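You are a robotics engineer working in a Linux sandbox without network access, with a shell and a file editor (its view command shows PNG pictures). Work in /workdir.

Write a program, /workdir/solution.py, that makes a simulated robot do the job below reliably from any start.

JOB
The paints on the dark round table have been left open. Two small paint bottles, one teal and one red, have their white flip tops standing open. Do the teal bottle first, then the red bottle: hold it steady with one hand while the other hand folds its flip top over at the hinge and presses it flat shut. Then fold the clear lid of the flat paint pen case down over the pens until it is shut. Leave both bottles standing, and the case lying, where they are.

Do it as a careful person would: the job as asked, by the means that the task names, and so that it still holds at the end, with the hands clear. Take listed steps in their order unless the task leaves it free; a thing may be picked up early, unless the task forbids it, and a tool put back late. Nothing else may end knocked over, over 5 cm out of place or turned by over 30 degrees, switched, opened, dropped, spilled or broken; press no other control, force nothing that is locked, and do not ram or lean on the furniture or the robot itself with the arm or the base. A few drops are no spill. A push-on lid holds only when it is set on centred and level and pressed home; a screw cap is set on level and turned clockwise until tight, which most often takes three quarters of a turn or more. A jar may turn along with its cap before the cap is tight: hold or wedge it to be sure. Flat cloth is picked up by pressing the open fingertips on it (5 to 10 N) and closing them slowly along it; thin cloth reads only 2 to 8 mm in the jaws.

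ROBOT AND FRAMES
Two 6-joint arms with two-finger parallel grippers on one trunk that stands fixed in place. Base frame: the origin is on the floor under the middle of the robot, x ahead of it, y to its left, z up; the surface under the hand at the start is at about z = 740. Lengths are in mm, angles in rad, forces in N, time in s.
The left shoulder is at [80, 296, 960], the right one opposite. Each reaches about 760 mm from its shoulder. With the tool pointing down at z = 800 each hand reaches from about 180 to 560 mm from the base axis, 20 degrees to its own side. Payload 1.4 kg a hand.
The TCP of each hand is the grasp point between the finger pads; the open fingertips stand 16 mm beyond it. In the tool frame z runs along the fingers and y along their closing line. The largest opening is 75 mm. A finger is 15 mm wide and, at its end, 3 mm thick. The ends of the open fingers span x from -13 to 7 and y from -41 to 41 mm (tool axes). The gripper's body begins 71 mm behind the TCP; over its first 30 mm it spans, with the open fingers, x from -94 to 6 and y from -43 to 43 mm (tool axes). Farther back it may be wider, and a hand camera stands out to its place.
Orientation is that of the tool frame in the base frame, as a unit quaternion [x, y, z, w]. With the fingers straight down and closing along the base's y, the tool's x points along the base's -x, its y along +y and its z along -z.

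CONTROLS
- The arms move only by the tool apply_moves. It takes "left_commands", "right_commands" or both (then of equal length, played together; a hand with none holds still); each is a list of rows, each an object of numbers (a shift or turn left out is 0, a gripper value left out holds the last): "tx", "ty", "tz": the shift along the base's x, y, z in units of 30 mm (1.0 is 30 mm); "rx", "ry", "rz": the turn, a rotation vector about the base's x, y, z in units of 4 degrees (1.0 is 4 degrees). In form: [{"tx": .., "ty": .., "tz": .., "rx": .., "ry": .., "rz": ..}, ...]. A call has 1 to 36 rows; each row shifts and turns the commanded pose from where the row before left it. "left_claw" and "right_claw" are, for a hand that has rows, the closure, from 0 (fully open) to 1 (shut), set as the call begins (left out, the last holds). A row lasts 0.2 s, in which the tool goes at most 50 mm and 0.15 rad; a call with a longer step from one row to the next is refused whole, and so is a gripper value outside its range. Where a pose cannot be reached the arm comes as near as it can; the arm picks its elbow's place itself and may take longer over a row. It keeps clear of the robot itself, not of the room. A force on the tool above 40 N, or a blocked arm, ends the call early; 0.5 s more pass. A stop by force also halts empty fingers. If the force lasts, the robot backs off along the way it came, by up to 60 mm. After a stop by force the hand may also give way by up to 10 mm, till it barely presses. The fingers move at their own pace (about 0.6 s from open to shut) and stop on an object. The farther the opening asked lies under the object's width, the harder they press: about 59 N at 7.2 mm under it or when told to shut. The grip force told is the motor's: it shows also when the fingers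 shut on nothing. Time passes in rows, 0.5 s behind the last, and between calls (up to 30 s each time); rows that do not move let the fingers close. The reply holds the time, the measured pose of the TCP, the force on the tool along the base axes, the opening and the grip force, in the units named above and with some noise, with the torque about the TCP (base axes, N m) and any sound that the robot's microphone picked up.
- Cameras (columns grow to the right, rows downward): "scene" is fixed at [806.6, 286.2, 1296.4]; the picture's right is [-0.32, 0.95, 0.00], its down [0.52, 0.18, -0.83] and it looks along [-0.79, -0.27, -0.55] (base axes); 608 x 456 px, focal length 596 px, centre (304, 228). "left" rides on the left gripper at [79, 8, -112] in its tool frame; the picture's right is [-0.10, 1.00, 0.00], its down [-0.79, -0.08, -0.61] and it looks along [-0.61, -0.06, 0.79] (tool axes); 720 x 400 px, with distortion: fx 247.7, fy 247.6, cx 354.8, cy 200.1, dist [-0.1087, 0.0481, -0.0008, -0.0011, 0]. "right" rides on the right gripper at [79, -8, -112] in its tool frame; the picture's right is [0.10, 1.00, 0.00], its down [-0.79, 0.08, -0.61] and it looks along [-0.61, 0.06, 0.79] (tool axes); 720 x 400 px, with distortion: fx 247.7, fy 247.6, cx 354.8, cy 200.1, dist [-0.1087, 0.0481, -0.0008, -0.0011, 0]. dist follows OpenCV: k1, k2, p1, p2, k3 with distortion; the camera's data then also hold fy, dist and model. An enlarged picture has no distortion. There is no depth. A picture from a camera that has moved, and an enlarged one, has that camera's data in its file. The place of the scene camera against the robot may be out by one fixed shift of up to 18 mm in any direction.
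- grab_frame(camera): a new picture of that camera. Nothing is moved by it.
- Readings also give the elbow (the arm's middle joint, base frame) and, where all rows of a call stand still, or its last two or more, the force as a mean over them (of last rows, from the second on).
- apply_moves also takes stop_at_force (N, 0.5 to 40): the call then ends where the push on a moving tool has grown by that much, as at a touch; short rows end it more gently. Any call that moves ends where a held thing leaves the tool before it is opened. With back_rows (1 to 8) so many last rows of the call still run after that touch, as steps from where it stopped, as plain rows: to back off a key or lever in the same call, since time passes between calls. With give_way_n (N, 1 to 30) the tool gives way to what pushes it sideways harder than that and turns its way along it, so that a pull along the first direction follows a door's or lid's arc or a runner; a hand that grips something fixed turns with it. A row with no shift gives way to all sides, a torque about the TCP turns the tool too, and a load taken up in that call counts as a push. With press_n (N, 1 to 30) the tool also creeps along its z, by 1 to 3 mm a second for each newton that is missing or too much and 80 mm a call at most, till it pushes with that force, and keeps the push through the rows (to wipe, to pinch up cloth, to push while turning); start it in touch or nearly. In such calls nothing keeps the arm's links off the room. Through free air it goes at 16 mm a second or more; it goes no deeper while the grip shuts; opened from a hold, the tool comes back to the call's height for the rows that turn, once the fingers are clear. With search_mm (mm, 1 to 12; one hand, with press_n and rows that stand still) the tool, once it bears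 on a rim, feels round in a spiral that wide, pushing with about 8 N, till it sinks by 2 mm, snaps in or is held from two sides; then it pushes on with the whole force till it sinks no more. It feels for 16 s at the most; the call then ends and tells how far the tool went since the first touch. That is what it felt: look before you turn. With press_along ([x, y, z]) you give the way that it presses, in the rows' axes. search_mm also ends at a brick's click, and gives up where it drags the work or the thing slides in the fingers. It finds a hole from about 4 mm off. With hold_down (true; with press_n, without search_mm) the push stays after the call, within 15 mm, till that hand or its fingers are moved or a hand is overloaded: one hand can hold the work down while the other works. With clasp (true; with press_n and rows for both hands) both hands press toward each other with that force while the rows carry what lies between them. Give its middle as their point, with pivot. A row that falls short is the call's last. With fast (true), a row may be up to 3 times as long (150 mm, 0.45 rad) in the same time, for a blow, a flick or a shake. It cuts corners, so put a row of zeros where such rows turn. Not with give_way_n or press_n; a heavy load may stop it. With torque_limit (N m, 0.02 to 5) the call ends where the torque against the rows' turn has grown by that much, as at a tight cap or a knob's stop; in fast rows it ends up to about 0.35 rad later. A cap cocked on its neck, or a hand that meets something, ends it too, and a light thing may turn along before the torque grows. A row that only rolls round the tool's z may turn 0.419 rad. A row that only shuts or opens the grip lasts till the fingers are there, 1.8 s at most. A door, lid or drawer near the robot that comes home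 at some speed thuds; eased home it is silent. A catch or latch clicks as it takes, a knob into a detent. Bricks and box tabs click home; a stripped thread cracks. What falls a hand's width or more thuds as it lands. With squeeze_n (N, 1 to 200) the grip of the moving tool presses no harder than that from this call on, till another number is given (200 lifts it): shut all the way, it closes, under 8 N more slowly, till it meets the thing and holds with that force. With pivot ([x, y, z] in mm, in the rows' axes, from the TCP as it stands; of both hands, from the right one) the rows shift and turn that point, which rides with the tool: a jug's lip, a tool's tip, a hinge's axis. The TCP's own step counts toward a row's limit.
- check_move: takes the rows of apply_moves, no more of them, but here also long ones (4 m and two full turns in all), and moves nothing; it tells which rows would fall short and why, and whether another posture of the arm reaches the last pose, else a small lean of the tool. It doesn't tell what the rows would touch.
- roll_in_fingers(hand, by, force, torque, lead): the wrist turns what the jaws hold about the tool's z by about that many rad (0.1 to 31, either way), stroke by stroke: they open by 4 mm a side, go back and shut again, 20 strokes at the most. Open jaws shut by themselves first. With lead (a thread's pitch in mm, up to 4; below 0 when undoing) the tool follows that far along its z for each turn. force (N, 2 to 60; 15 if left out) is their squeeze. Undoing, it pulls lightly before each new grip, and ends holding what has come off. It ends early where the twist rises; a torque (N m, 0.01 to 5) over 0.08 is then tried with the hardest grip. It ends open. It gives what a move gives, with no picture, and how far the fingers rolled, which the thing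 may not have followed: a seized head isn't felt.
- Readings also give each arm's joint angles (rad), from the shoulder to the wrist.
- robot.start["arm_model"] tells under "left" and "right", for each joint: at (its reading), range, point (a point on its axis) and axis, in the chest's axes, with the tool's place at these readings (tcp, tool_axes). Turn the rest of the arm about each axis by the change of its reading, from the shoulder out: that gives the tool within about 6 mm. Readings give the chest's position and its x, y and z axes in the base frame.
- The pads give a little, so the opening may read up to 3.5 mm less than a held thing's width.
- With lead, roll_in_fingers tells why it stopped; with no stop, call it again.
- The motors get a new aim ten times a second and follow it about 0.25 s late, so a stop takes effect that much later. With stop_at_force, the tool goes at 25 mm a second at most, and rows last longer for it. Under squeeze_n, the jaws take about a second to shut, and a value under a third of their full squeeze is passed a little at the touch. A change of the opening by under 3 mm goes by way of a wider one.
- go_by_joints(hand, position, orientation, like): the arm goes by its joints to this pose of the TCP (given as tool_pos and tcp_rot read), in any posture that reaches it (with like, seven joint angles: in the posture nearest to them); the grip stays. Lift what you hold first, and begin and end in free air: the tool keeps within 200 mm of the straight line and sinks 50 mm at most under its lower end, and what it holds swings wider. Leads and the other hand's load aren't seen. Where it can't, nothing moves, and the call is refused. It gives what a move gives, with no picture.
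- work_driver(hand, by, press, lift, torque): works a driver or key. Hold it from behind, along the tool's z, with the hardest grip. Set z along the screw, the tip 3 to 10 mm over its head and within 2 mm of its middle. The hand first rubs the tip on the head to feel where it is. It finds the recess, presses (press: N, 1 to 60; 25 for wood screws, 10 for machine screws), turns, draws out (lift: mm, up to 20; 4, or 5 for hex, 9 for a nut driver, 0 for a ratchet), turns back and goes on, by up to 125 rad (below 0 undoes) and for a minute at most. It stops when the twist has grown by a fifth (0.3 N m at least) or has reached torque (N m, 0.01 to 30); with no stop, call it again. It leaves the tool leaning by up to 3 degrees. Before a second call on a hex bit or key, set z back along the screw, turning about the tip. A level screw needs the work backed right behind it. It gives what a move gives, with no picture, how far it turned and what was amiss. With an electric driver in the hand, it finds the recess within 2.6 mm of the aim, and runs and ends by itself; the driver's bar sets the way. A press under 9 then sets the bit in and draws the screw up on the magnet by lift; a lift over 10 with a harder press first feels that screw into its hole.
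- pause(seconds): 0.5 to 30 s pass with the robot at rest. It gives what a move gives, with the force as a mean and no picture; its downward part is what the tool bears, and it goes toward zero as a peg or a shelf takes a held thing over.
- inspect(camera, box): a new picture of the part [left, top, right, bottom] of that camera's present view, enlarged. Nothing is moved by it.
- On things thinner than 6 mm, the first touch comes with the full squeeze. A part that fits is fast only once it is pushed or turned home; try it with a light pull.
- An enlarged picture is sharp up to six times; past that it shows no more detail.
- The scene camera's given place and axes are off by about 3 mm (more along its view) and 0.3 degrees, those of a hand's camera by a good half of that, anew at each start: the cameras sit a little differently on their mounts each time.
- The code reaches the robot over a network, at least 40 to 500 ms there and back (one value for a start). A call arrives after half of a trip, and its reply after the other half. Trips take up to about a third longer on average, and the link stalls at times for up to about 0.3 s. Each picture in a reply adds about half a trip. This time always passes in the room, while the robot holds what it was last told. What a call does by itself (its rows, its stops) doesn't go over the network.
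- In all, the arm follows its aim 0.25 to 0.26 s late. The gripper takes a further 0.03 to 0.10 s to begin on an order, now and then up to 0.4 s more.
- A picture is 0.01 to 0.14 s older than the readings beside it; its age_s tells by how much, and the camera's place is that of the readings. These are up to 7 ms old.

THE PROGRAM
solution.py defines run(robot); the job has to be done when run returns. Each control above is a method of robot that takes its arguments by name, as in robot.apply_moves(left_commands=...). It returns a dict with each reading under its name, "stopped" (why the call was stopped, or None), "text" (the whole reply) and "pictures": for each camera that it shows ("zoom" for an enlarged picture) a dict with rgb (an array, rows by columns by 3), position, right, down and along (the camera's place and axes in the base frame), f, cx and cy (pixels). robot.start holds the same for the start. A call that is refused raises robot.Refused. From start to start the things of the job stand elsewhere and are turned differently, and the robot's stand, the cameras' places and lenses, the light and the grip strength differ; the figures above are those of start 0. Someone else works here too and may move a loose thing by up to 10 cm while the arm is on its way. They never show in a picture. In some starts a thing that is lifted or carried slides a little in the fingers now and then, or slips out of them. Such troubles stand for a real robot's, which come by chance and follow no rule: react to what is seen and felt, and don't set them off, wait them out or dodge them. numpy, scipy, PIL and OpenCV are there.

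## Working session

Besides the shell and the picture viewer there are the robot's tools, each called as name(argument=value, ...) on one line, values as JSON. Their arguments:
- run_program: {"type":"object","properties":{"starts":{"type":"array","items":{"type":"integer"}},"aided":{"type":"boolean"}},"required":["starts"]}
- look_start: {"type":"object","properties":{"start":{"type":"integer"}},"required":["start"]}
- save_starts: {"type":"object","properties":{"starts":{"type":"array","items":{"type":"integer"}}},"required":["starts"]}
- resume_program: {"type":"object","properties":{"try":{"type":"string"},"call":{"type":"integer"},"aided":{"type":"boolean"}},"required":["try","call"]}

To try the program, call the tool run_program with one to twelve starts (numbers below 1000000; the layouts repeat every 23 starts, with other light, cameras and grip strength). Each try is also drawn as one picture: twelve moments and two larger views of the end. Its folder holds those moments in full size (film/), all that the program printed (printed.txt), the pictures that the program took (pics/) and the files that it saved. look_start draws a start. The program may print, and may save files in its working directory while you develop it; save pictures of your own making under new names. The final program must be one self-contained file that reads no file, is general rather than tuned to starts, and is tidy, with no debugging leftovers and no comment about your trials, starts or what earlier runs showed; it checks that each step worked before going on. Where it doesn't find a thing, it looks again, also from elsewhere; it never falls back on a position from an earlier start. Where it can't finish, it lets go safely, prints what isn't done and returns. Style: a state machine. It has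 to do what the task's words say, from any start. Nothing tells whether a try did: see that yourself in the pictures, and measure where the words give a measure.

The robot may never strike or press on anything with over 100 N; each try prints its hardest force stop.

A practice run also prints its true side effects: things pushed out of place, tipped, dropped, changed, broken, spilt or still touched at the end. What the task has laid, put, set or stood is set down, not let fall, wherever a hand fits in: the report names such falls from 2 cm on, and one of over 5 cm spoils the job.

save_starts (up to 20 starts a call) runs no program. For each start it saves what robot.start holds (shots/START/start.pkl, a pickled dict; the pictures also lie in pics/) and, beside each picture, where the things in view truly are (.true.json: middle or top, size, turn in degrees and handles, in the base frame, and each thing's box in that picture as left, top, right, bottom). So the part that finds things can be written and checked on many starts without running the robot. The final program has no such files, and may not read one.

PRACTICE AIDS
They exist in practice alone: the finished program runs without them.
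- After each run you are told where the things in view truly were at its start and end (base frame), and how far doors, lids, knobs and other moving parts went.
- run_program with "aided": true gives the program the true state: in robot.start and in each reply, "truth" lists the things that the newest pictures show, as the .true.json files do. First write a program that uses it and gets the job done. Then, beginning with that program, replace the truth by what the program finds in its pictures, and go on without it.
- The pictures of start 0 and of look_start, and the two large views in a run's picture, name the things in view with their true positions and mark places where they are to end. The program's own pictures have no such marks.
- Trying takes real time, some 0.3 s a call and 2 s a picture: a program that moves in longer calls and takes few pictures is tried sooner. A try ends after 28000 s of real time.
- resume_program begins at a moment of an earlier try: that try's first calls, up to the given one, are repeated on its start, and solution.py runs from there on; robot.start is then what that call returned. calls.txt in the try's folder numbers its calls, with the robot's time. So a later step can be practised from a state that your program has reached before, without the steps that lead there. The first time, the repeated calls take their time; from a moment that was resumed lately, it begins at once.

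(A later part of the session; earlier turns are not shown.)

```bash
cd /workdir; sed -n 1,420p solution.py
```

```text
"""Shut the flip tops of the teal and the red paint bottle, then the lid of the pen case.

Each thing is found by its colours, and its pose is then measured by fitting its outline in an enlarged picture.
What a hand sees also tells the errors of its arm's readings, and it always aims by its own camera.
Lengths are in mm, angles in rad.
"""
import copy
import math
from collections import namedtuple
from contextlib import suppress
from enum import Enum, auto

import cv2
import numpy as np
from scipy.optimize import least_squares
from scipy.spatial.transform import Rotation

TABLE = 740.0
SKY = TABLE + 130  # nothing on the table stands higher
WORK_AREA = (420, 0), (220, 360)  # the middle and the half sides of the part of the table that the hands can work on
UP = np.array([0.0, 0.0, 1.0])
SIDES = ("left", "right")
OTHER = {"left": "right", "right": "left"}

Pose = namedtuple("Pose", "pos rot")
ORIGIN = Pose(np.zeros(3), np.eye(3))


class Setback(Exception):
    """A step did not go as it should."""


# ---------------------------------------------------------------- geometry

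def unit(v):
    v = np.asarray(v, float)
    return v / np.maximum(np.linalg.norm(v, axis=-1, keepdims=True), 1e-9)


def dot(a, b):
    return np.sum(a * b, -1)


def rotate(rot, v):
    return (rot @ v[..., None])[..., 0]


def heading(angle):
    return np.array([math.cos(angle), math.sin(angle), 0.0])


def turn(vector):
    return Rotation.from_rotvec(vector).as_matrix()


def turn_between(start, end):
    return Rotation.from_matrix(end @ start.T).as_rotvec()


def shifted(pose, shift):
    return Pose(pose.pos + shift, pose.rot)


def carried(pose, before, after):
    """Where a pose ends that rides on a frame while this goes from one pose to another."""
    change = after.rot @ np.swapaxes(before.rot, -1, -2)
    return Pose(after.pos + rotate(change, pose.pos - before.pos), change @ pose.rot)


def is_near(pose, other, distance, angle):
    return ((np.linalg.norm(pose.pos - other.pos, axis=-1) < distance)
            & (np.sum(pose.rot * other.rot, (-1, -2)) > 1 + 2 * math.cos(angle)))


def stacked(poses):
    return Pose(np.array([pose.pos for pose in poses]), np.array([pose.rot for pose in poses]))


def unstacked(poses):
    return [Pose(*pose) for pose in zip(*poses)]


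def ramp(x, low, high):
    return np.clip((x - low) / (high - low), 0, 1)


def rings(profile, count=24):
    """Corners of a turned shape, from pairs of radius and height."""
    angles = np.linspace(0, 2 * np.pi, count, endpoint=False)
    return np.array([(r * math.cos(a), r * math.sin(a), z) for r, z in profile for a in angles])


def box(low, high):
    return np.array([(x, y, z) for x in (low[0], high[0]) for y in (low[1], high[1]) for z in (low[2], high[2])], float)


def table_grid(centre, half, step):
    x, y = np.meshgrid(np.arange(-half[0], half[0] + 1e-6, step), np.arange(-half[1], half[1] + 1e-6, step))
    return np.c_[x.ravel() + centre[0], y.ravel() + centre[1], np.full(x.size, TABLE)]


def solid_distance(points, corners, is_round=False):
    """Signed distance to the box, or the upright cylinder, that the corners span."""
    low, high = corners.min(0), corners.max(0)
    offset, half = np.abs(points - (low + high) / 2), (high - low) / 2
    if is_round:
        offset, half = np.stack([np.hypot(offset[..., 0], offset[..., 1]), offset[..., 2]], -1), half[1:]
    out = offset - half
    return np.linalg.norm(np.maximum(out, 0), axis=-1) + np.minimum(out.max(-1), 0)


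# ---------------------------------------------------------------- the things

class Thing:
    """A thing with a hinged lid.  Its frame stands on the table; x runs from the hinge over the shut lid."""

    PARTS = {}  # the corners of each convex part, in the frame of the thing or of its lid
    BASE, ROUND = (), ()  # the parts that do not swing with the lid, and those that are turned shapes
    HINGE, CENTRE, OPEN = None, None, 0.0
    LID_SPOTS, SPACING = None, 1.0  # where the lid shows its colour, and the step between outline points
    VIEW = None  # where the centre lies in the tool frame of the hand that aims at the lid
    STROKE = []  # the fingertip's way from the hinge: ahead, up, and its share of the offset along the hinge
    OFFSETS, MARGIN = (0,), 0.0  # the offsets to choose from, and the gap at which the tip comes down behind the lid

    def __init__(self, name, foot, rot, lid=None):
        self.name, self.foot, self.rot = name, np.array(foot, float), rot
        self.lid = self.OPEN if lid is None else lid

    def but(self, foot=None, rot=None, lid=None):
        return type(self)(self.name, self.foot if foot is None else foot, self.rot if rot is None else rot,
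                          self.lid if lid is None else lid)

    @property
    def centre(self):
        return self.foot + self.rot @ self.CENTRE

    @property
    def pivot(self):
        return self.foot + self.rot @ self.HINGE

    @property
    def pose(self):
        return Pose(self.centre, self.rot)

    def at(self, pose):
        return self.but(pose.pos - pose.rot @ self.CENTRE, pose.rot)

    def frame(self, part):
        if part in self.BASE:
            return Pose(self.foot, self.rot)
        return Pose(self.pivot, self.rot @ turn([0, -self.lid, 0]))

    def place(self, part, local):
        origin, rot = self.frame(part)
        return local @ rot.T + origin

    def corners(self):
        return np.vstack([self.place(part, local) for part, local in self.PARTS.items()])

    def nudged(self, change):
        """Shifted, turned about its centre and with its lid moved, by seven numbers."""
        return self.at(Pose(self.centre + change[:3], turn(change[3:6]) @ self.rot)).but(lid=self.lid + change[6])

    def upright(self):
        return self.at(Pose(self.centre, turn(np.cross(self.rot[:, 2], UP)) @ self.rot))

    def distance(self, points, parts=None):
        out = []
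        for part in parts or self.PARTS:
            origin, rot = self.frame(part)
            out.append(solid_distance((points - origin) @ rot, self.PARTS[part], part in self.ROUND))
        return np.min(out, 0)

    def colour(self, part):
        raise NotImplementedError

    def plain(self, part, local, parts):
        """Which outline points have the part's own colour behind them."""
        return np.ones(len(local), bool)


class Bottle(Thing):
    PARTS = {"body": rings([(14.7, 0), (16.1, 2.5), (16.1, 72), (12.5, 78.3), (11, 81.5)]),
             "cap": rings([(13.45, 81.5), (13.45, 96.5), (12.95, 97)]),
             "lid": rings([(12.85, -0.4), (13.35, 0.1), (13.35, 4.05), (12.85, 4.55)]) + [13.55, 0, 0],
             "tab": box((25, -5.9, 2.3), (30.3, 5.9, 3.6))}
    BASE, ROUND = ("body", "cap"), ("body", "cap", "lid")
    HINGE, CENTRE, OPEN = np.array([-13.4, 0, 98]), np.array([0, 0, 97.0]), math.radians(110)
    LID_SPOTS, SPACING = rings([(4, 2), (9, 2)], 8) + [13.5, 0, 0], 1.5
    VIEW, STROKE, MARGIN = np.array([25.0, 0, 75]), [(-8, 14.5, 0), (4, 14.5, 0), (15, 7, 0)], 6.0

    def colour(self, part):
        return self.name if part == "body" else "white"

    def plain(self, part, local, parts):
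        off_label = (local[:, 2] > 62) | (local[:, 2] < 4) | ((local[:, 0] < 2) & ("lid" in parts))
        return off_label | (part != "body")


class Case(Thing):
    PARTS = {"tray": box((-42.5, -85, 0), (42.5, 85, 15)),
             "lid": box((0, -85, -0.5), (85, 85, 1.0)),
             "tab": box((84, -15, -0.5), (89, 15, 1.0))}
    BASE = ("tray",)
    HINGE, CENTRE, OPEN = np.array([-42.5, 0, 16]), np.array([0, 0, 15.0]), math.radians(120)
    LID_SPOTS, SPACING = np.array([(x, y, 0) for x in (20, 45, 75) for y in (-70, -35, 0, 35, 70)], float), 4.0
    VIEW, OFFSETS, MARGIN = np.array([0.0, 0, 195]), (0, -35, 35, -60, 60), 9.0
    STROKE = [(-42, 59, 1), (-20, 67, 1), (4, 69, 1), (36, 59, 0.7), (58, 38, 0.35), (67, 18, 0), (68, 5, 0)]

    def colour(self, part):
        return "clear"


# ---------------------------------------------------------------- vision

SHUT = math.radians(7)  # the most that a shut lid is measured at


class Camera:
    """A camera's data, carried from the pose `before` to the pose `after`, and what may stand in its view."""

    def __init__(self, data, before=ORIGIN, after=ORIGIN, bodies=(), things=()):
        axes = Rotation.from_matrix(np.array([data["right"], data["down"], data["along"]], float).T).as_matrix()
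        self.position, self.rot = carried(Pose(np.array(data["position"], float), axes), before, after)
        self.bodies, self.things = bodies, things
        self.focal = np.array([data["f"], data.get("fy") or data["f"]], float)
        self.centre = np.array([data["cx"], data["cy"]], float)
        self.dist = data.get("dist")
        self.size = np.array(np.shape(data["rgb"])[1::-1])

    def project(self, points):
        local = (points - self.position) @ self.rot
        xy = local[..., :2] / np.maximum(local[..., 2:], 1.0)
        if self.dist is not None:
            r2 = np.minimum(np.sum(xy * xy, -1, keepdims=True), 4.0)
            xy = xy * (1 + self.dist[0] * r2 + self.dist[1] * r2 * r2)
        return xy * self.focal + self.centre - 0.5

    def scale(self, point):
        """Pixels per mm at a point."""
        return self.focal[0] / max((point - self.position) @ self.rot[:, 2], 40.0)

    def inside(self, pixels, margin=2):
        return np.all((pixels >= margin) & (pixels < self.size - margin), -1)

    def shows(self, points):
        """Which points are in view and not behind an arm or another thing."""
        shown, rays = self.inside(self.project(points), 4), points - self.position
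        for body in self.bodies:
            centres = body.centres - self.position
            reach = unit(rays) @ centres.T
            between = (reach > 25) & (reach < np.linalg.norm(rays, axis=1)[:, None])
            shown &= ~np.any(between & (dot(centres, centres) - reach ** 2 < body.radii ** 2), 1)
        for thing in self.things:
            shown &= thing.distance(points - np.arange(4, 150, 6)[:, None, None] * unit(rays)).min(0) > 3
        return shown

    def box_round(self, points):
        """The part of the view, of the picture's own shape, that holds the points."""
        pixels = np.clip(self.project(points), 0, self.size)
        size = self.size * np.clip(np.max(np.ptp(pixels, axis=0) / self.size), 1 / 6, 1)
        corner = np.clip((pixels.min(0) + pixels.max(0) - size) / 2, 0, self.size - size)
        return [int(value) for value in np.r_[corner, corner + size]]


class Picture(Camera):
    """A picture as tones: log brightness, log of red over green, log of blue over green."""

    def __init__(self, data, *setting):
        super().__init__(data, *setting)
        smooth = cv2.GaussianBlur(np.asarray(data["rgb"], np.float32), (0, 0), 0.8)
        red, green, blue = np.log(smooth + 12).transpose(2, 0, 1)
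        self.tone = np.dstack([(red + green + blue) / 3, red - green, blue - green])

    def sample(self, image, pixels):
        flat = np.clip(pixels.reshape(-1, 2), 0, self.size - 1.001)
        x, y = flat.astype(int).T
        fx, fy = (flat - np.floor(flat)).T.reshape((2, -1) + (1,) * (image.ndim - 2))
        value = ((image[y, x] * (1 - fx) + image[y, x + 1] * fx) * (1 - fy)
                 + (image[y + 1, x] * (1 - fx) + image[y + 1, x + 1] * fx) * fy)
        return value.reshape(pixels.shape[:-1] + image.shape[2:])

    def share(self, image, points):
        """The mean of an image over points in the room; a point out of view counts as 0."""
        pixels = self.project(points)
        return (self.sample(image, pixels) * self.inside(pixels)).mean(-1)


def likeness(colour, tone):
    """How well (0 to 1) tones match a named colour."""
    light, warm, cool = np.moveaxis(tone, -1, 0)
    if colour == "red":
        return ramp(warm - np.maximum(-cool, 0), 0.3, 0.65)
    if colour == "teal":
        return ramp(-warm, 0.25, 0.55) * ramp(cool, -0.25, -0.05)
    if colour == "yellow":
        return ramp(-cool - np.maximum(warm, 0), 0.2, 0.5)
    if colour == "blue":
        return ramp(cool - warm, 0.08, 0.25)
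    if colour == "clear":
        return ramp(np.hypot(warm + 0.04, cool - 0.02), 0.3, 0.18) * ramp(light, 3.9, 4.3)
    return ramp(np.hypot(warm - 0.03, cool + 0.04), 0.3, 0.17) * ramp(light, 4.0, 4.4)


def bottle_candidates(picture, name, feet):
    """Scores for a bottle of this colour standing at each of the feet, and the bottles."""
    toward = unit((picture.position - feet) * [1, 1, 0])[:, None]
    aside = np.cross(UP, toward)
    paint, white = likeness(name, picture.tone), likeness("white", picture.tone)

    def share(image, spots):
        a, b, z = np.array(spots, float).T[:, None, :, None]
        return picture.share(image, feet[:, None] + a * toward + b * aside + z * UP)

    def band(*heights):
        return [(16 * math.cos(a), 16 * math.sin(a), z) for a in (-0.9, -0.3, 0.3, 0.9) for z in heights]

    low, high = share(paint, band(5, 11)), share(paint, band(64, 70))
    label = share(np.maximum(paint, 0.8 * white), band(22, 36, 50))
    cap = share(white, [(9, 0, 97), (-9, 0, 97), (0, 9, 97), (0, -9, 97), (13, 4, 88), (13, -4, 88)])
    around = share(paint, [(0, b, z) for b in (-20, 20) for z in (10, 40, 70)] + [(21, 5, 0), (21, -5, 0)])
    scores = (0.25 + 0.75 * low) * high * (0.25 + 0.75 * label) * cap * (1 - 0.8 * around)
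    return scores, lambda i: Bottle(name, feet[i], np.eye(3))


def case_candidates(picture, name, feet):
    """Scores for the case, by the stripes of its pens, with the yellow pen over each of the feet."""
    yellow, red, blue = (likeness(colour, picture.tone) for colour in ("yellow", "red", "blue"))
    scores, turns = np.zeros(len(feet)), np.zeros(len(feet))
    seeds = np.nonzero(picture.share(yellow, feet[:, None] + 11 * UP) > 0.3)[0]
    length = np.linspace(-64, 64, 9)
    for angle in np.radians(np.arange(0, 360, 4)):
        def share(image, across, along):
            spots = np.array([(x, y, 11) for x in across for y in along]) @ turn(angle * UP).T
            return picture.share(image, feet[seeds, None] + spots)

        score = (share(yellow, [0], length) * (0.1 + 0.9 * share(red, [35.5], length))
                 * (0.1 + 0.9 * share(blue, [-12, 24], length)) * (1 - share(yellow, [-12, 12], length))
                 * (1 - 0.5 * share(yellow, [0], [-76, 76])))
        better = score > scores[seeds]
        scores[seeds[better]], turns[seeds[better]] = score[better], angle
    return scores, lambda i: Case(name, feet[i] + 6 * heading(turns[i]), turn(turns[i] * UP))


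def candidates(picture, name, centre, half, step, count=1):
    """The likeliest places of a thing in a part of the table, best first."""
    feet = table_grid(centre, half, step)
    scores, make = (case_candidates if name == "case" else bottle_candidates)(picture, name, feet)
    found = []
    while len(found) < count and scores.max() > 0.03:
        best = scores.argmax()
        found.append(make(best))
        scores = scores * (np.linalg.norm(feet - feet[best], axis=1) > 45)
    return found


def outward(edges):
    return unit(edges[:, ::-1] * [1, -1])


def silhouette(picture, thing, part, spacing):
    """Points along the silhouette of a convex part (in its own frame), their normals in the picture, and its hull."""
    local = thing.PARTS[part]
    pixels = picture.project(thing.place(part, local))
    order = cv2.convexHull(pixels.astype(np.float32), returnPoints=False)[:, 0]
    ring = np.r_[order, order[0]]
    edges = np.diff(pixels[ring], axis=0)
    run = np.r_[0, np.cumsum(np.linalg.norm(edges, axis=1))]
    at = np.arange(spacing / 2, run[-1], max(spacing, run[-1] / 300))
    i = np.searchsorted(run, at) - 1
    t = ((at - run[i]) / (run[i + 1] - run[i]))[:, None]
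    return local[ring[i]] * (1 - t) + local[ring[i + 1]] * t, outward(edges[i]), pixels[order]


def depth_in(hull, pixels):
    """How far pixels lie inside a convex hull."""
    normals = outward(np.roll(hull, -1, 0) - hull)
    return np.min(np.sum(hull * normals, 1) - pixels @ normals.T, -1)


def outline(picture, thing, parts):
    """The pieces of the parts' silhouettes that show in the picture: part, points and normals."""
    scale = picture.scale(thing.centre)
    shapes = {part: silhouette(picture, thing, part, thing.SPACING * scale) for part in parts}
    for part, (local, normals, _) in shapes.items():
        points = thing.place(part, local)
        pixels, keep = picture.project(points), picture.shows(points) & thing.plain(part, local, parts)
        for other in parts:
            if other not in (part, "body"):
                keep &= depth_in(shapes[other][2], pixels) < 0.05
        if keep.any():
            yield part, local[keep], normals[keep]


def edge_strength(picture, pixels, normals, offsets, colour, scale):
    """Strength (0 to 1) of a step from the colour to something else, at offsets along each normal."""
    line = pixels[:, None] + normals[:, None] * offsets[:, None]
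    out = max(1.5, 0.4 * scale) * normals[:, None]
    across = out[..., ::-1] * [1, -1]
    inner, outer = (np.mean([picture.sample(picture.tone, line + s * out + t * across) for t in (-1, 0, 1)], 0)
                    for s in (-1, 1))
    step = np.linalg.norm((inner - outer) * [1, 1.5, 1.5], axis=-1)
    match = likeness(colour, picture.sample(picture.tone, line - 2 * out))
    beyond = likeness(colour, picture.sample(picture.tone, line + 3 * out))
    return step / (step + 0.2) * match * (1 - {"white": 0.1, "clear": 0.4}.get(colour, 1.0) * beyond)


Edges = namedtuple("Edges", "part local normals targets weights")


def find_edges(picture, thing, parts, reach):
    """For each outline point, the best edge of the picture within `reach` mm."""
    scale = picture.scale(thing.centre)
    offsets = np.linspace(-reach, reach, 25) * scale
    found = []
    for part, local, normals in outline(picture, thing, parts):
        pixels = picture.project(thing.place(part, local))
        profile = edge_strength(picture, pixels, normals, offsets, thing.colour(part), scale)
        best = np.argmax(profile * (1 - 0.4 * (offsets / offsets[-1]) ** 2), 1)
        strength = profile[np.arange(len(best)), best]
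```

```bash
cd /workdir; sed -n 421,835p solution.py
```

```text
        near = np.abs(offsets - offsets[best][:, None]) <= max(0.6 * scale, 2.0, reach * scale / 11)
        peak = np.maximum(profile - 0.75 * strength[:, None], 0) * near + 1e-9
        shift = (peak * offsets).sum(1) / peak.sum(1)
        found.append(Edges(part, local, normals, pixels + normals * shift[:, None], ramp(strength, 0.15, 0.45)))
    return found


def misses(picture, thing, edges):
    """How far (pixels) the outline lies from the edges."""
    return np.concatenate([np.sum((picture.project(thing.place(e.part, e.local)) - e.targets) * e.normals, 1)
                           for e in edges])


def fit_outline(picture, thing, parts, reaches, lean=0.06):
    """Draw the thing's pose and lid angle onto the picture's edges, seeking them ever nearer."""
    lid, steps = thing.lid, np.array([0.1] * 3 + [0.002] * 4)

    def doubts(guess):
        return np.r_[guess.rot[:2, 2] / lean, (guess.foot[2] - TABLE) / 12, (guess.lid - lid) / 0.06]

    for reach in np.array(reaches) * thing.SPACING:
        edges = find_edges(picture, thing, parts, reach)
        if not edges:
            break
        scale, weights = picture.scale(thing.centre), np.concatenate([e.weights for e in edges])
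        miss, doubt = misses(picture, thing, edges) / scale, doubts(thing)
        trials = [thing.nudged(step) for step in np.diag(steps)]
        miss_rate = np.array([misses(picture, t, edges) / scale - miss for t in trials]).T / steps
        doubt_rate = np.array([doubts(t) - doubt for t in trials]).T / steps
        damping = doubt_rate.T @ doubt_rate + np.diag([1e-3] * 3 + [10] * 4)
        change, spread = np.zeros(7), max(0.25, reach / 4)
        for _ in range(5):
            trust = weights / (1 + ((miss + miss_rate @ change) / spread) ** 2) / (2.5 * spread) ** 2
            change = -np.linalg.solve(miss_rate.T @ (miss_rate * trust[:, None]) + damping,
                                      miss_rate.T @ (trust * miss) + doubt_rate.T @ doubt)
        thing = thing.nudged(change)
    return thing


def backing(picture, thing, parts, slack):
    """For each outline point of these parts, how surely (0 to 1) an edge lies within `slack`."""
    scale, strengths = picture.scale(thing.centre), [np.full(4, 0.3)]
    offsets = np.linspace(-slack, slack, 7) * thing.SPACING * scale
    for part, local, normals in outline(picture, thing, thing.PARTS):
        if part in parts:
            pixels = picture.project(thing.place(part, local))
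            profile = edge_strength(picture, pixels, normals, offsets, thing.colour(part), scale)
            strengths.append(ramp(profile.max(1), 0.1, 0.45))
    return np.concatenate(strengths)


def lid_backing(picture, thing, slack=1.0):
    spots = thing.place("lid", thing.LID_SPOTS)
    colour = likeness(thing.colour("lid"), picture.sample(picture.tone, picture.project(spots)))
    filled = np.where(picture.shows(spots), colour, 0.6).mean()
    return backing(picture, thing, ("lid", "tab"), slack) * (0.3 + 0.7 * filled)


class Fit(namedtuple("Fit", "thing quality evidence")):
    @property
    def trusted(self):
        return self.quality > 0.45 and self.evidence > 10


def judge(picture, thing):
    """The quality (0 to 1) tells whether base and lid are really there; the evidence ranks rival fits.

    Seen from its front, a lid ajar has nearly the outline of a shut one, so it has to fit clearly better.
    """
    lid = lid_backing(picture, thing, 0.3)
    whole = np.r_[backing(picture, thing, thing.BASE, 0.3), lid]
    return Fit(thing, min(whole.mean(), lid.mean()), np.sum(whole - 0.5) + 8 * (thing.lid < SHUT))


def best_fit(picture, options, reaches, lean=0.06):
    fits = [judge(picture, fit_outline(picture, option, option.PARTS, reaches, lean)) for option in options]
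    return max(fits, key=lambda fit: fit.evidence)


def likeliest(picture, options, count):
    """Of a run of guesses at the lid, those that the picture backs better than their neighbours."""
    scores = np.array([np.sum(lid_backing(picture, option) - 0.5) for option in options])
    peaks = np.nonzero((scores >= np.roll(scores, 1)) & (scores >= np.roll(scores, -1)))[0]
    return [options[i] for i in sorted(peaks, key=lambda i: -scores[i])[:count]]


def with_lids(thing):
    return [thing.but(lid=angle) for angle in np.radians(np.arange(0, 151, 3))]


def measure(picture, guess):
    """Fit a thing of which only the place is roughly known."""
    found = candidates(picture, guess.name, guess.foot, (40, 40), 2.0)
    if not found:
        return Fit(guess, 0.0, 0.0)
    thing = fit_outline(picture, found[0], guess.BASE, (3.3, 2.6, 2, 1.4, 1))
    if isinstance(thing, Case):
        options = likeliest(picture, with_lids(thing), 3)
    elif guess.lid < guess.OPEN - 0.3:
        thing = guess.at(Pose(thing.centre, guess.rot))
        options = [thing] + likeliest(picture, with_lids(thing), 2)
    else:
        options = likeliest(picture, [thing.but(rot=thing.rot @ turn(a * UP)) for a in np.radians(np.arange(0, 360, 5))], 3)
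    return best_fit(picture, options, (2.6, 2, 1.4, 1, 0.8, 0.8))


def track(picture, last):
    """Fit a thing that was measured a moment ago from nearby."""
    rough = fit_outline(picture, last, last.PARTS, (6, 4, 3, 2.6), 0.025)
    fit = best_fit(picture, [rough, last.at(Pose(rough.centre, last.rot))], (2.6, 2, 1.4, 1, 0.8), 0.025)
    if fit.quality > 0.7:
        return fit
    fresh = measure(picture, last)
    return fresh if fresh.evidence > fit.evidence + 6 * fit.trusted else fit


def read_lid(picture, last):
    """Fit a thing whose lid should now be shut, but may stand at any angle."""
    shut = track(picture, last.but(lid=0.0))
    options = [thing.but(lid=angle) for thing in (last, shut.thing) for angle in np.radians([20, 40, 60, 80, 100, 120])]
    ajar = best_fit(picture, options, (4, 3, 2, 1.4, 1, 0.8), 0.025)
    return ajar if ajar.evidence > shut.evidence + 6 * shut.trusted else shut


def clutter(picture, points):
    """For each point, how surely (0 to 1) the picture shows something other than the dark table top in line with it."""
    pixels = picture.project(table_grid(*WORK_AREA, 10))
    table = np.percentile(picture.sample(picture.tone, pixels[picture.inside(pixels)])[:, 0], 35)
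    light = cv2.dilate(ramp(picture.tone[..., 0] - table, 0.35, 0.7), np.ones((5, 5)))
    return np.where(picture.shows(points), picture.sample(light, picture.project(points)), 1.0)


# ---------------------------------------------------------------- the arms

TIP, EYE = np.array([1.0, 0.0, 16.0]), np.array([79.0, 0.0, -112.0])
BEAM, POLE = box((-70, -421, 806), (168, 421, 869)), box((-25, -25, 869), (25, 25, 1500))
FINGER_SPHERES = 46
FRICTION = np.radians([0.25, 0.65, 0.4, 0.4, 0.25, 0.2])  # how far each joint comes to rest short of its aim
USUAL_ERRORS = np.r_[np.radians([0.8, 0.8, 0.6, 3.0, 2.0, 2.0]), 3.0]  # of each joint's reading, and of the arm's height

Body = namedtuple("Body", "centres radii room")


def tool_rot(facing, tilt=0.0, sway=0.0):
    """Fingers down with the camera toward the heading `facing`; `tilt` swings the tips that way, `sway` to its left."""
    ahead = heading(facing)
    left = np.cross(UP, ahead)
    return turn(sway * ahead) @ turn(-tilt * left) @ np.array([ahead, -left, -UP]).T


def hand_spheres(gap):
    """Spheres (x, y, z, radius) that cover a hand in its tool frame; the fingers come first.

    They grow with their distance from the fingertips, since the hand's turn is not known exactly.
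    """
    finger = [(13.5, 2.5, (4.5, -3)), (5, 3, (4, -3, -9)), (-5, 4, (3, -6, -15)), (-16, 6, (1, -11, -22)),
              (-29, 9, (-2, -17, -31)), (-44, 12, (-5, -18, -31, -44)), (-61, 13, (-6, -24, -42, -61, -80))]
    out = [(x, s * (gap / 2 + r - 0.5), z, r) for z, r, xs in finger for x in xs for s in (-1, 1)]
    out += [(x, y, -76, 10) for x in (-3, -85) for y in (-38, -19, 0, 19, 38)]
    out += [(x, y, -76, 10) for x in (-24, -44, -64) for y in (-38, 38)]
    out += [(-44, 0, z, 30) for z in (-100, -125, -150, -175)] + [(-80, 0, -96, 16)]
    out += [(x, 0, -128, 12) for x in (0, 22, 44, 66)] + [(91, y, -128, 15) for y in (-8, 8)]
    out = np.array(out, float)
    out[:, 3] += 0.025 * np.hypot(out[:, 0] - TIP[0], out[:, 2] - TIP[2])
    return out


class Arm:
    """Closed-form kinematics of one arm, taken from the robot's own model.  Poses may be stacked."""

    def __init__(self, start, side):
        model, joints = start["arm_model"][side], [0, 1, 3, 4, 5, 6]
        chest, origin = np.array(start["chest axes"]).T, np.array(start["chest position"])
        self.at, self.range = np.array(model["at"])[joints], np.array(model["range"])[joints]
        self.point = np.array(model["point"])[joints] @ chest.T + origin
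        self.axis = unit(np.array(model["axis"])[joints] @ chest.T)
        self.home = Pose(chest @ model["tcp"] + origin,
                         Rotation.from_matrix(chest @ np.array(model["tool_axes"]).T).as_matrix())
        point = self.point
        wrist = point[5] + self.axis[5] * ((point[4] - point[5]) @ self.axis[5])
        self.wrist = (wrist - self.home.pos) @ self.home.rot
        self.offset = np.linalg.norm((point[1] - point[0])[:2])
        self.lengths = np.linalg.norm([point[2] - point[1], point[3] - point[2], wrist - point[3]], axis=1)
        self.zero = self.solve(self.home)[0]
        self.sign = np.sign(np.diag(self.solve(self.forward(self.at + 0.05 * np.eye(6)))[0] - self.zero))

    def off_by(self, errors):
        """The arm with these errors in its readings; its TCP still reads about right when it points straight ahead."""
        arm, ahead = copy.copy(self), self.at * [0, 1, 1, 1, 1, 0]
        shift = self.forward(ahead).pos - self.forward(ahead + errors[:6]).pos + errors[6] * UP
        arm.at, arm.point, arm.home = self.at - errors[:6], self.point + shift, shifted(self.home, shift)
        return arm

    def calibrated(self, sightings):
        """The arm by whose camera things stand upright on the table.

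        A sighting holds the joint readings, a thing's pose in the tool frame, and the height at which it must be.
        """
        angles, places, rots, heights = map(np.array, zip(*sightings))

        def misfit(shares):
            seen = carried(Pose(places, rots), ORIGIN, self.off_by(shares * USUAL_ERRORS).forward(angles))
            return np.r_[(seen.pos[:, 2] - heights) / 2.5, seen.rot[:, :2, 2].ravel() / 0.012, shares]

        return self.off_by(least_squares(misfit, np.zeros(7), loss="soft_l1", f_scale=1.5, ftol=1e-4).x * USUAL_ERRORS)

    def forward(self, angles):
        rot, shift = np.eye(3), np.zeros(3)
        for point, axis, angle in zip(self.point, self.axis, (angles - self.at).T):
            step = turn(angle[..., None] * axis)
            shift, rot = shift + rotate(rot, point - step @ point), rot @ step
        return Pose(rot @ self.home.pos + shift, rot @ self.home.rot)

    def solve(self, pose):
        """The arm's angles by its geometry, the reach to spare, and the places of its joints."""
        upper, fore, link = self.lengths
        wrist = pose.pos + pose.rot @ self.wrist
        out = unit((wrist - self.point[0]) * [1, 1, 0])
        aside = np.cross(UP, out)
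        swing = dot(pose.rot[..., 2], aside)
        along = unit(pose.rot[..., 2] - aside * swing[..., None])
        bulge, knuckle = np.cross(along, aside), wrist - link * along
        shoulder = self.point[0] * [1, 1, 0] + self.offset * out + UP * self.point[1][2]
        reach, height = dot(knuckle - shoulder, out), (knuckle - shoulder)[..., 2]
        span = np.hypot(reach, height)
        rise = np.arctan2(height, reach) + np.arccos(np.clip((upper ** 2 + span ** 2 - fore ** 2) / (2 * upper * span), -1, 1))
        elbow = shoulder + upper * (out * np.cos(rise)[..., None] + UP * np.sin(rise)[..., None])
        fall = np.arctan2(height - upper * np.sin(rise), reach - upper * np.cos(rise))
        pitch = np.arctan2(along[..., 2], dot(along, out))
        angles = np.stack([np.arctan2(out[..., 1], out[..., 0]), rise, fall - rise,
                           (pitch - fall + np.pi) % (2 * np.pi) - np.pi, np.arcsin(np.clip(swing, -1, 1)),
                           np.arctan2(dot(pose.rot[..., 1], bulge), -dot(pose.rot[..., 0], bulge))], -1)
        return angles, upper + fore - span, (shoulder, elbow, knuckle, wrist, bulge)

    def inverse(self, pose):
        return self.at + self.sign * (self.solve(pose)[0] - self.zero)

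    def body(self, pose, gap):
        """Spheres that cover hand and arm, and the least room (rad) that a joint has left."""
        angles, (_, spare, (shoulder, elbow, knuckle, wrist, bulge)) = self.inverse(pose), self.solve(pose)
        room = np.minimum(np.minimum(angles - self.range[:, 0], self.range[:, 1] - angles).min(-1), (spare - 8) / 100)
        hand = hand_spheres(gap)
        links = [wrist + 45 * bulge, (wrist + knuckle) / 2 + 35 * bulge, knuckle]
        links += [knuckle + t * (elbow - knuckle) + 20 * UP for t in (0.2, 0.4, 0.6, 0.8, 1.0)]
        links += [elbow + t * (shoulder - elbow) for t in (0.2, 0.4, 0.6, 0.8)]
        centres = pose.pos[..., None, :] + hand[:, :3] @ np.swapaxes(pose.rot, -1, -2)
        return Body(np.concatenate([centres, np.stack(links, -2)], -2), np.r_[hand[:, 3], [54] * len(links)], room)


def clearance(body, floor=TABLE, things=()):
    """The least distance of a body from a level floor, the robot's stand and the things."""
    points = body.centres
    gaps = [points[..., 2] - floor, solid_distance(points, BEAM), solid_distance(points, POLE, True)]
    return (np.min(gaps + [thing.distance(points) for thing in things], 0) - body.radii).min(-1)


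def separation(centres, radii, other):
    """The least distance of sets of spheres from one other body."""
    middle = other.centres[0]
    a, b = (centres - middle).astype(np.float32), (other.centres - middle).astype(np.float32)
    squares = dot(a, a)[..., None] + dot(b, b) - 2 * a @ b.T
    return ((np.sqrt(np.maximum(squares, 0)) - other.radii.astype(np.float32)).min(-1) - radii).min(-1)


# ---------------------------------------------------------------- planning

# Grips as tilt (degrees) and height: with the camera on top, or, at some extra cost, underneath.
GRIPS = ((37, 60), (42, 60), (46, 56), (46, 62), (50, 58), (50, 63), (54, 63), (58, 65), (-55, 54), (-60, 60), (-64, 65))
OPENING, HELD_GAP = 64.0, 31.5

Hold = namedtuple("Hold", "cost side way body")
Push = namedtuple("Push", "cost side way")


def shortfall(room, wanted):
    """A cost that grows as the room falls under what is wanted, and forbids what leaves next to none."""
    return 2 * np.maximum(wanted - room, 0) ** 2 / wanted + np.where(room < 2, np.inf, 0)


def tried(poses, failed):
    """A cost for beginning much as a way did that has failed."""
    return sum(25 * is_near(poses, pose, 40, 0.3) for pose in failed)


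def lowest(spheres, rots):
    """How high the lowest of a hand's spheres reaches, from the TCP."""
    return (rots[..., 2, :] @ spheres[:, :3].T - spheres[:, 3]).min(-1)


def along(points, rots):
    return Pose(points, np.broadcast_to(rots[..., None, :, :], points.shape + (3,)))


def clutter_cost(body, views):
    """A cost for each body, by the low parts behind its fingers that all views see in line with something on the table."""
    bottoms = (body.centres - body.radii[:, None] * UP)[:, FINGER_SPHERES:]
    risk = ramp(bottoms[..., 2] - TABLE, 56, 44)
    risk[risk > 0] *= np.min([clutter(picture, bottoms[risk > 0]) for picture in views], 0)
    return 35 * ramp(risk.sum(1), 0, 3)


def lid_room(body, bottle):
    """How near each body comes to the lid anywhere on its swing."""
    gaps = [bottle.but(lid=share * bottle.lid).distance(body.centres, ("lid", "tab")) for share in (1, 0.6, 0.3, 0)]
    return (np.min(gaps, 0) - body.radii).min(-1)


def hold_options(arm, side, bottle, others, views, failed):
    """Slanting grips on the bottle's body; a way runs from above the things to the grip."""
    grips = [(tool_rot(*np.radians([facing, tilt])), height) for facing in range(0, 360, 6) for tilt, height in GRIPS]
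    rots, heights = map(np.array, zip(*grips))
    fingers, level = rots[..., 2], unit(rots[..., 2] * [1, 1, 0])
    grip = bottle.foot + np.outer(heights, UP) - 3 * level
    high = grip - 90 * fingers
    high[:, 2] = SKY + 5 - lowest(hand_spheres(OPENING), rots)
    way = along(np.stack([high, (high + grip - 45 * fingers) / 2, grip - 45 * fingers, grip - 22 * fingers, grip], 1), rots)
    body, held = arm.body(way, OPENING), arm.body(Pose(grip, rots), HELD_GAP)
    costs = (shortfall(clearance(body).min(1), 26) + shortfall(clearance(body, 0, others).min(1), 30)
             + shortfall(lid_room(body, bottle).min(1), 12) + 40 * ramp(lid_room(held, bottle), 3.5, 1)
             + shortfall(150 * body.room.min(1), 24) + 15 * (rots[:, 2, 0] < 0)
             + clutter_cost(held, views) + tried(Pose(high, rots), failed))
    return [Hold(costs[i], side, Pose(way.pos[i], way.rot[i]), Body(held.centres[i], held.radii, held.room[i]))
            for i in np.nonzero(np.isfinite(costs))[0]]


def stroke(thing, rots, offset):
    """Ways of the shut fingers: a place to look from, down behind the lid, and over the hinge onto the shut lid.

    Also gives how far the fingers reach ahead of their tip where they meet the lid.
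    """
    ahead, aside, _ = thing.rot.T
    fingers = hand_spheres(0)[:FINGER_SPHERES] - np.r_[TIP, 0]
    low, centres = lowest(fingers, rots), fingers[:, :3] @ np.swapaxes(rots, -1, -2)
    lid = thing.but(lid=max(thing.lid, thing.OPEN)).place("tab", thing.PARTS["tab"]) - thing.pivot
    start, top = thing.STROKE[0][1], lid[:, 2].max()
    beside_lid = start - low[:, None] + centres[..., 2] - fingers[:, 3] < top + 4
    lead = np.where(beside_lid, centres @ ahead + fingers[:, 3], 0).max(1)
    behind = (lid @ ahead).min() - lead - thing.MARGIN
    steps = [(behind, top + 14, 1), (behind, start, 1)] + thing.STROKE
    tips = [thing.pivot + np.outer(forward, ahead) + np.outer(height - low, UP) + share * offset * aside
            for forward, height, share in steps]
    look = thing.centre - rots @ thing.VIEW
    look[:, 2] = np.maximum(look[:, 2], SKY + 10 - lowest(hand_spheres(0), rots))
    return along(np.stack([look] + [tip - rots @ TIP for tip in tips], 1), rots), lead


class Pushes:
    """All the strokes by which one hand can fold a lid, each with its cost."""

    ROTS = np.array([tool_rot(*np.radians([facing, tilt, sway])) for facing in range(0, 360, 15)
                     for tilt in (-45, -30, -15, 0, 12, 24) for sway in range(-48, 49, 12) if math.hypot(tilt, sway) < 51])

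    def __init__(self, arm, side, thing, others, failed):
        rots = self.ROTS[arm.body(Pose(thing.pivot + 30 * UP, self.ROTS), 0).room > 0]
        ways, leads = zip(*(stroke(thing, rots, offset) for offset in thing.OFFSETS))
        self.side, self.way = side, Pose(*map(np.concatenate, zip(*ways)))
        look = Pose(self.way.pos[:, 0], self.way.rot[:, 0])
        self.body = arm.body(self.way, 0)
        shares = np.linspace(0.2, 0.9, 8)
        self.sight = thing.centre + shares[:, None] * (look.pos + look.rot @ EYE - thing.centre)[:, None]
        self.sight_radii = 28 * (1 - shares)
        blocked = np.min([each.distance(self.sight) for each in [thing, *others]], (0, 2)) < 6
        self.costs = (0.25 * np.degrees(np.arccos(-np.clip(look.rot[:, 2, 2], -1, 1))) + 1.2 * np.concatenate(leads)
                      + 0.1 * np.repeat(np.abs(thing.OFFSETS), len(rots)) + 15 * blocked
                      + shortfall(clearance(self.body, TABLE - 20, others).min(1), 26)
                      + shortfall(150 * self.body.room.min(1), 24) + tried(look, failed))

    def best(self, other, limit=np.inf):
        """The cheapest stroke beside the other arm's body, if there is one under the limit."""
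        chosen = np.nonzero(self.costs < limit)[0]
        if not len(chosen):
            return None
        gaps = separation(self.body.centres[chosen], self.body.radii, other).min(1)
        hidden = ramp(separation(self.sight[chosen], self.sight_radii, other), 5, -15)
        costs = self.costs[chosen] + shortfall(gaps, 28) + 20 * hidden
        i = chosen[costs.argmin()]
        return Push(costs.min(), self.side, Pose(self.way.pos[i], self.way.rot[i])) if costs.min() < limit else None


def best_hold(holds, pushes):
    """The grip that, together with the other hand's best stroke beside it, costs least."""
    best, limit = None, np.inf
    for hold in sorted(holds, key=lambda hold: hold.cost):
        push = pushes[OTHER[hold.side]].best(hold.body, limit - hold.cost)
        if push:
            best, limit = hold, hold.cost + push.cost
    return best


def route(arm, start, goal, gap, other):
    """Poses along a way in joint space that keeps above the things and off the other arm, or None."""
    ends = arm.inverse(stacked([start, goal]))

    def path(vias):
        corners = [ends[0], *vias, ends[1]]
        return np.vstack([np.linspace(a, b, int(np.linalg.norm(b - a) / 0.08) + 2)[1:] for a, b in zip(corners, corners[1:])])

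    def cost(angles):
        body = arm.body(arm.forward(angles), gap)
        room = np.minimum(clearance(body, SKY - 25), separation(body.centres, body.radii, other))
        return np.sum(np.maximum(28 - room, 0) ** 2) / 30 + len(angles) + (np.inf if room[3:].min(initial=99) < 0 else 0)

    options, chance = [path([])], np.random.default_rng(1)
    if cost(options[0]) > len(options[0]) + 8:
        for _ in range(120):
            vias = ends[0] + np.sort(chance.random((chance.integers(1, 3), 1)), 0) * (ends[1] - ends[0])
            vias += chance.normal(0, chance.uniform(0.05, 0.35), vias.shape)
            options.append(path(np.clip(vias, arm.range[:, 0] + 0.08, arm.range[:, 1] - 0.08)))
    best = min(options, key=cost)
    return unstacked(arm.forward(best)) if np.isfinite(cost(best)) else None


# ---------------------------------------------------------------- moving and looking

class Rig:
```

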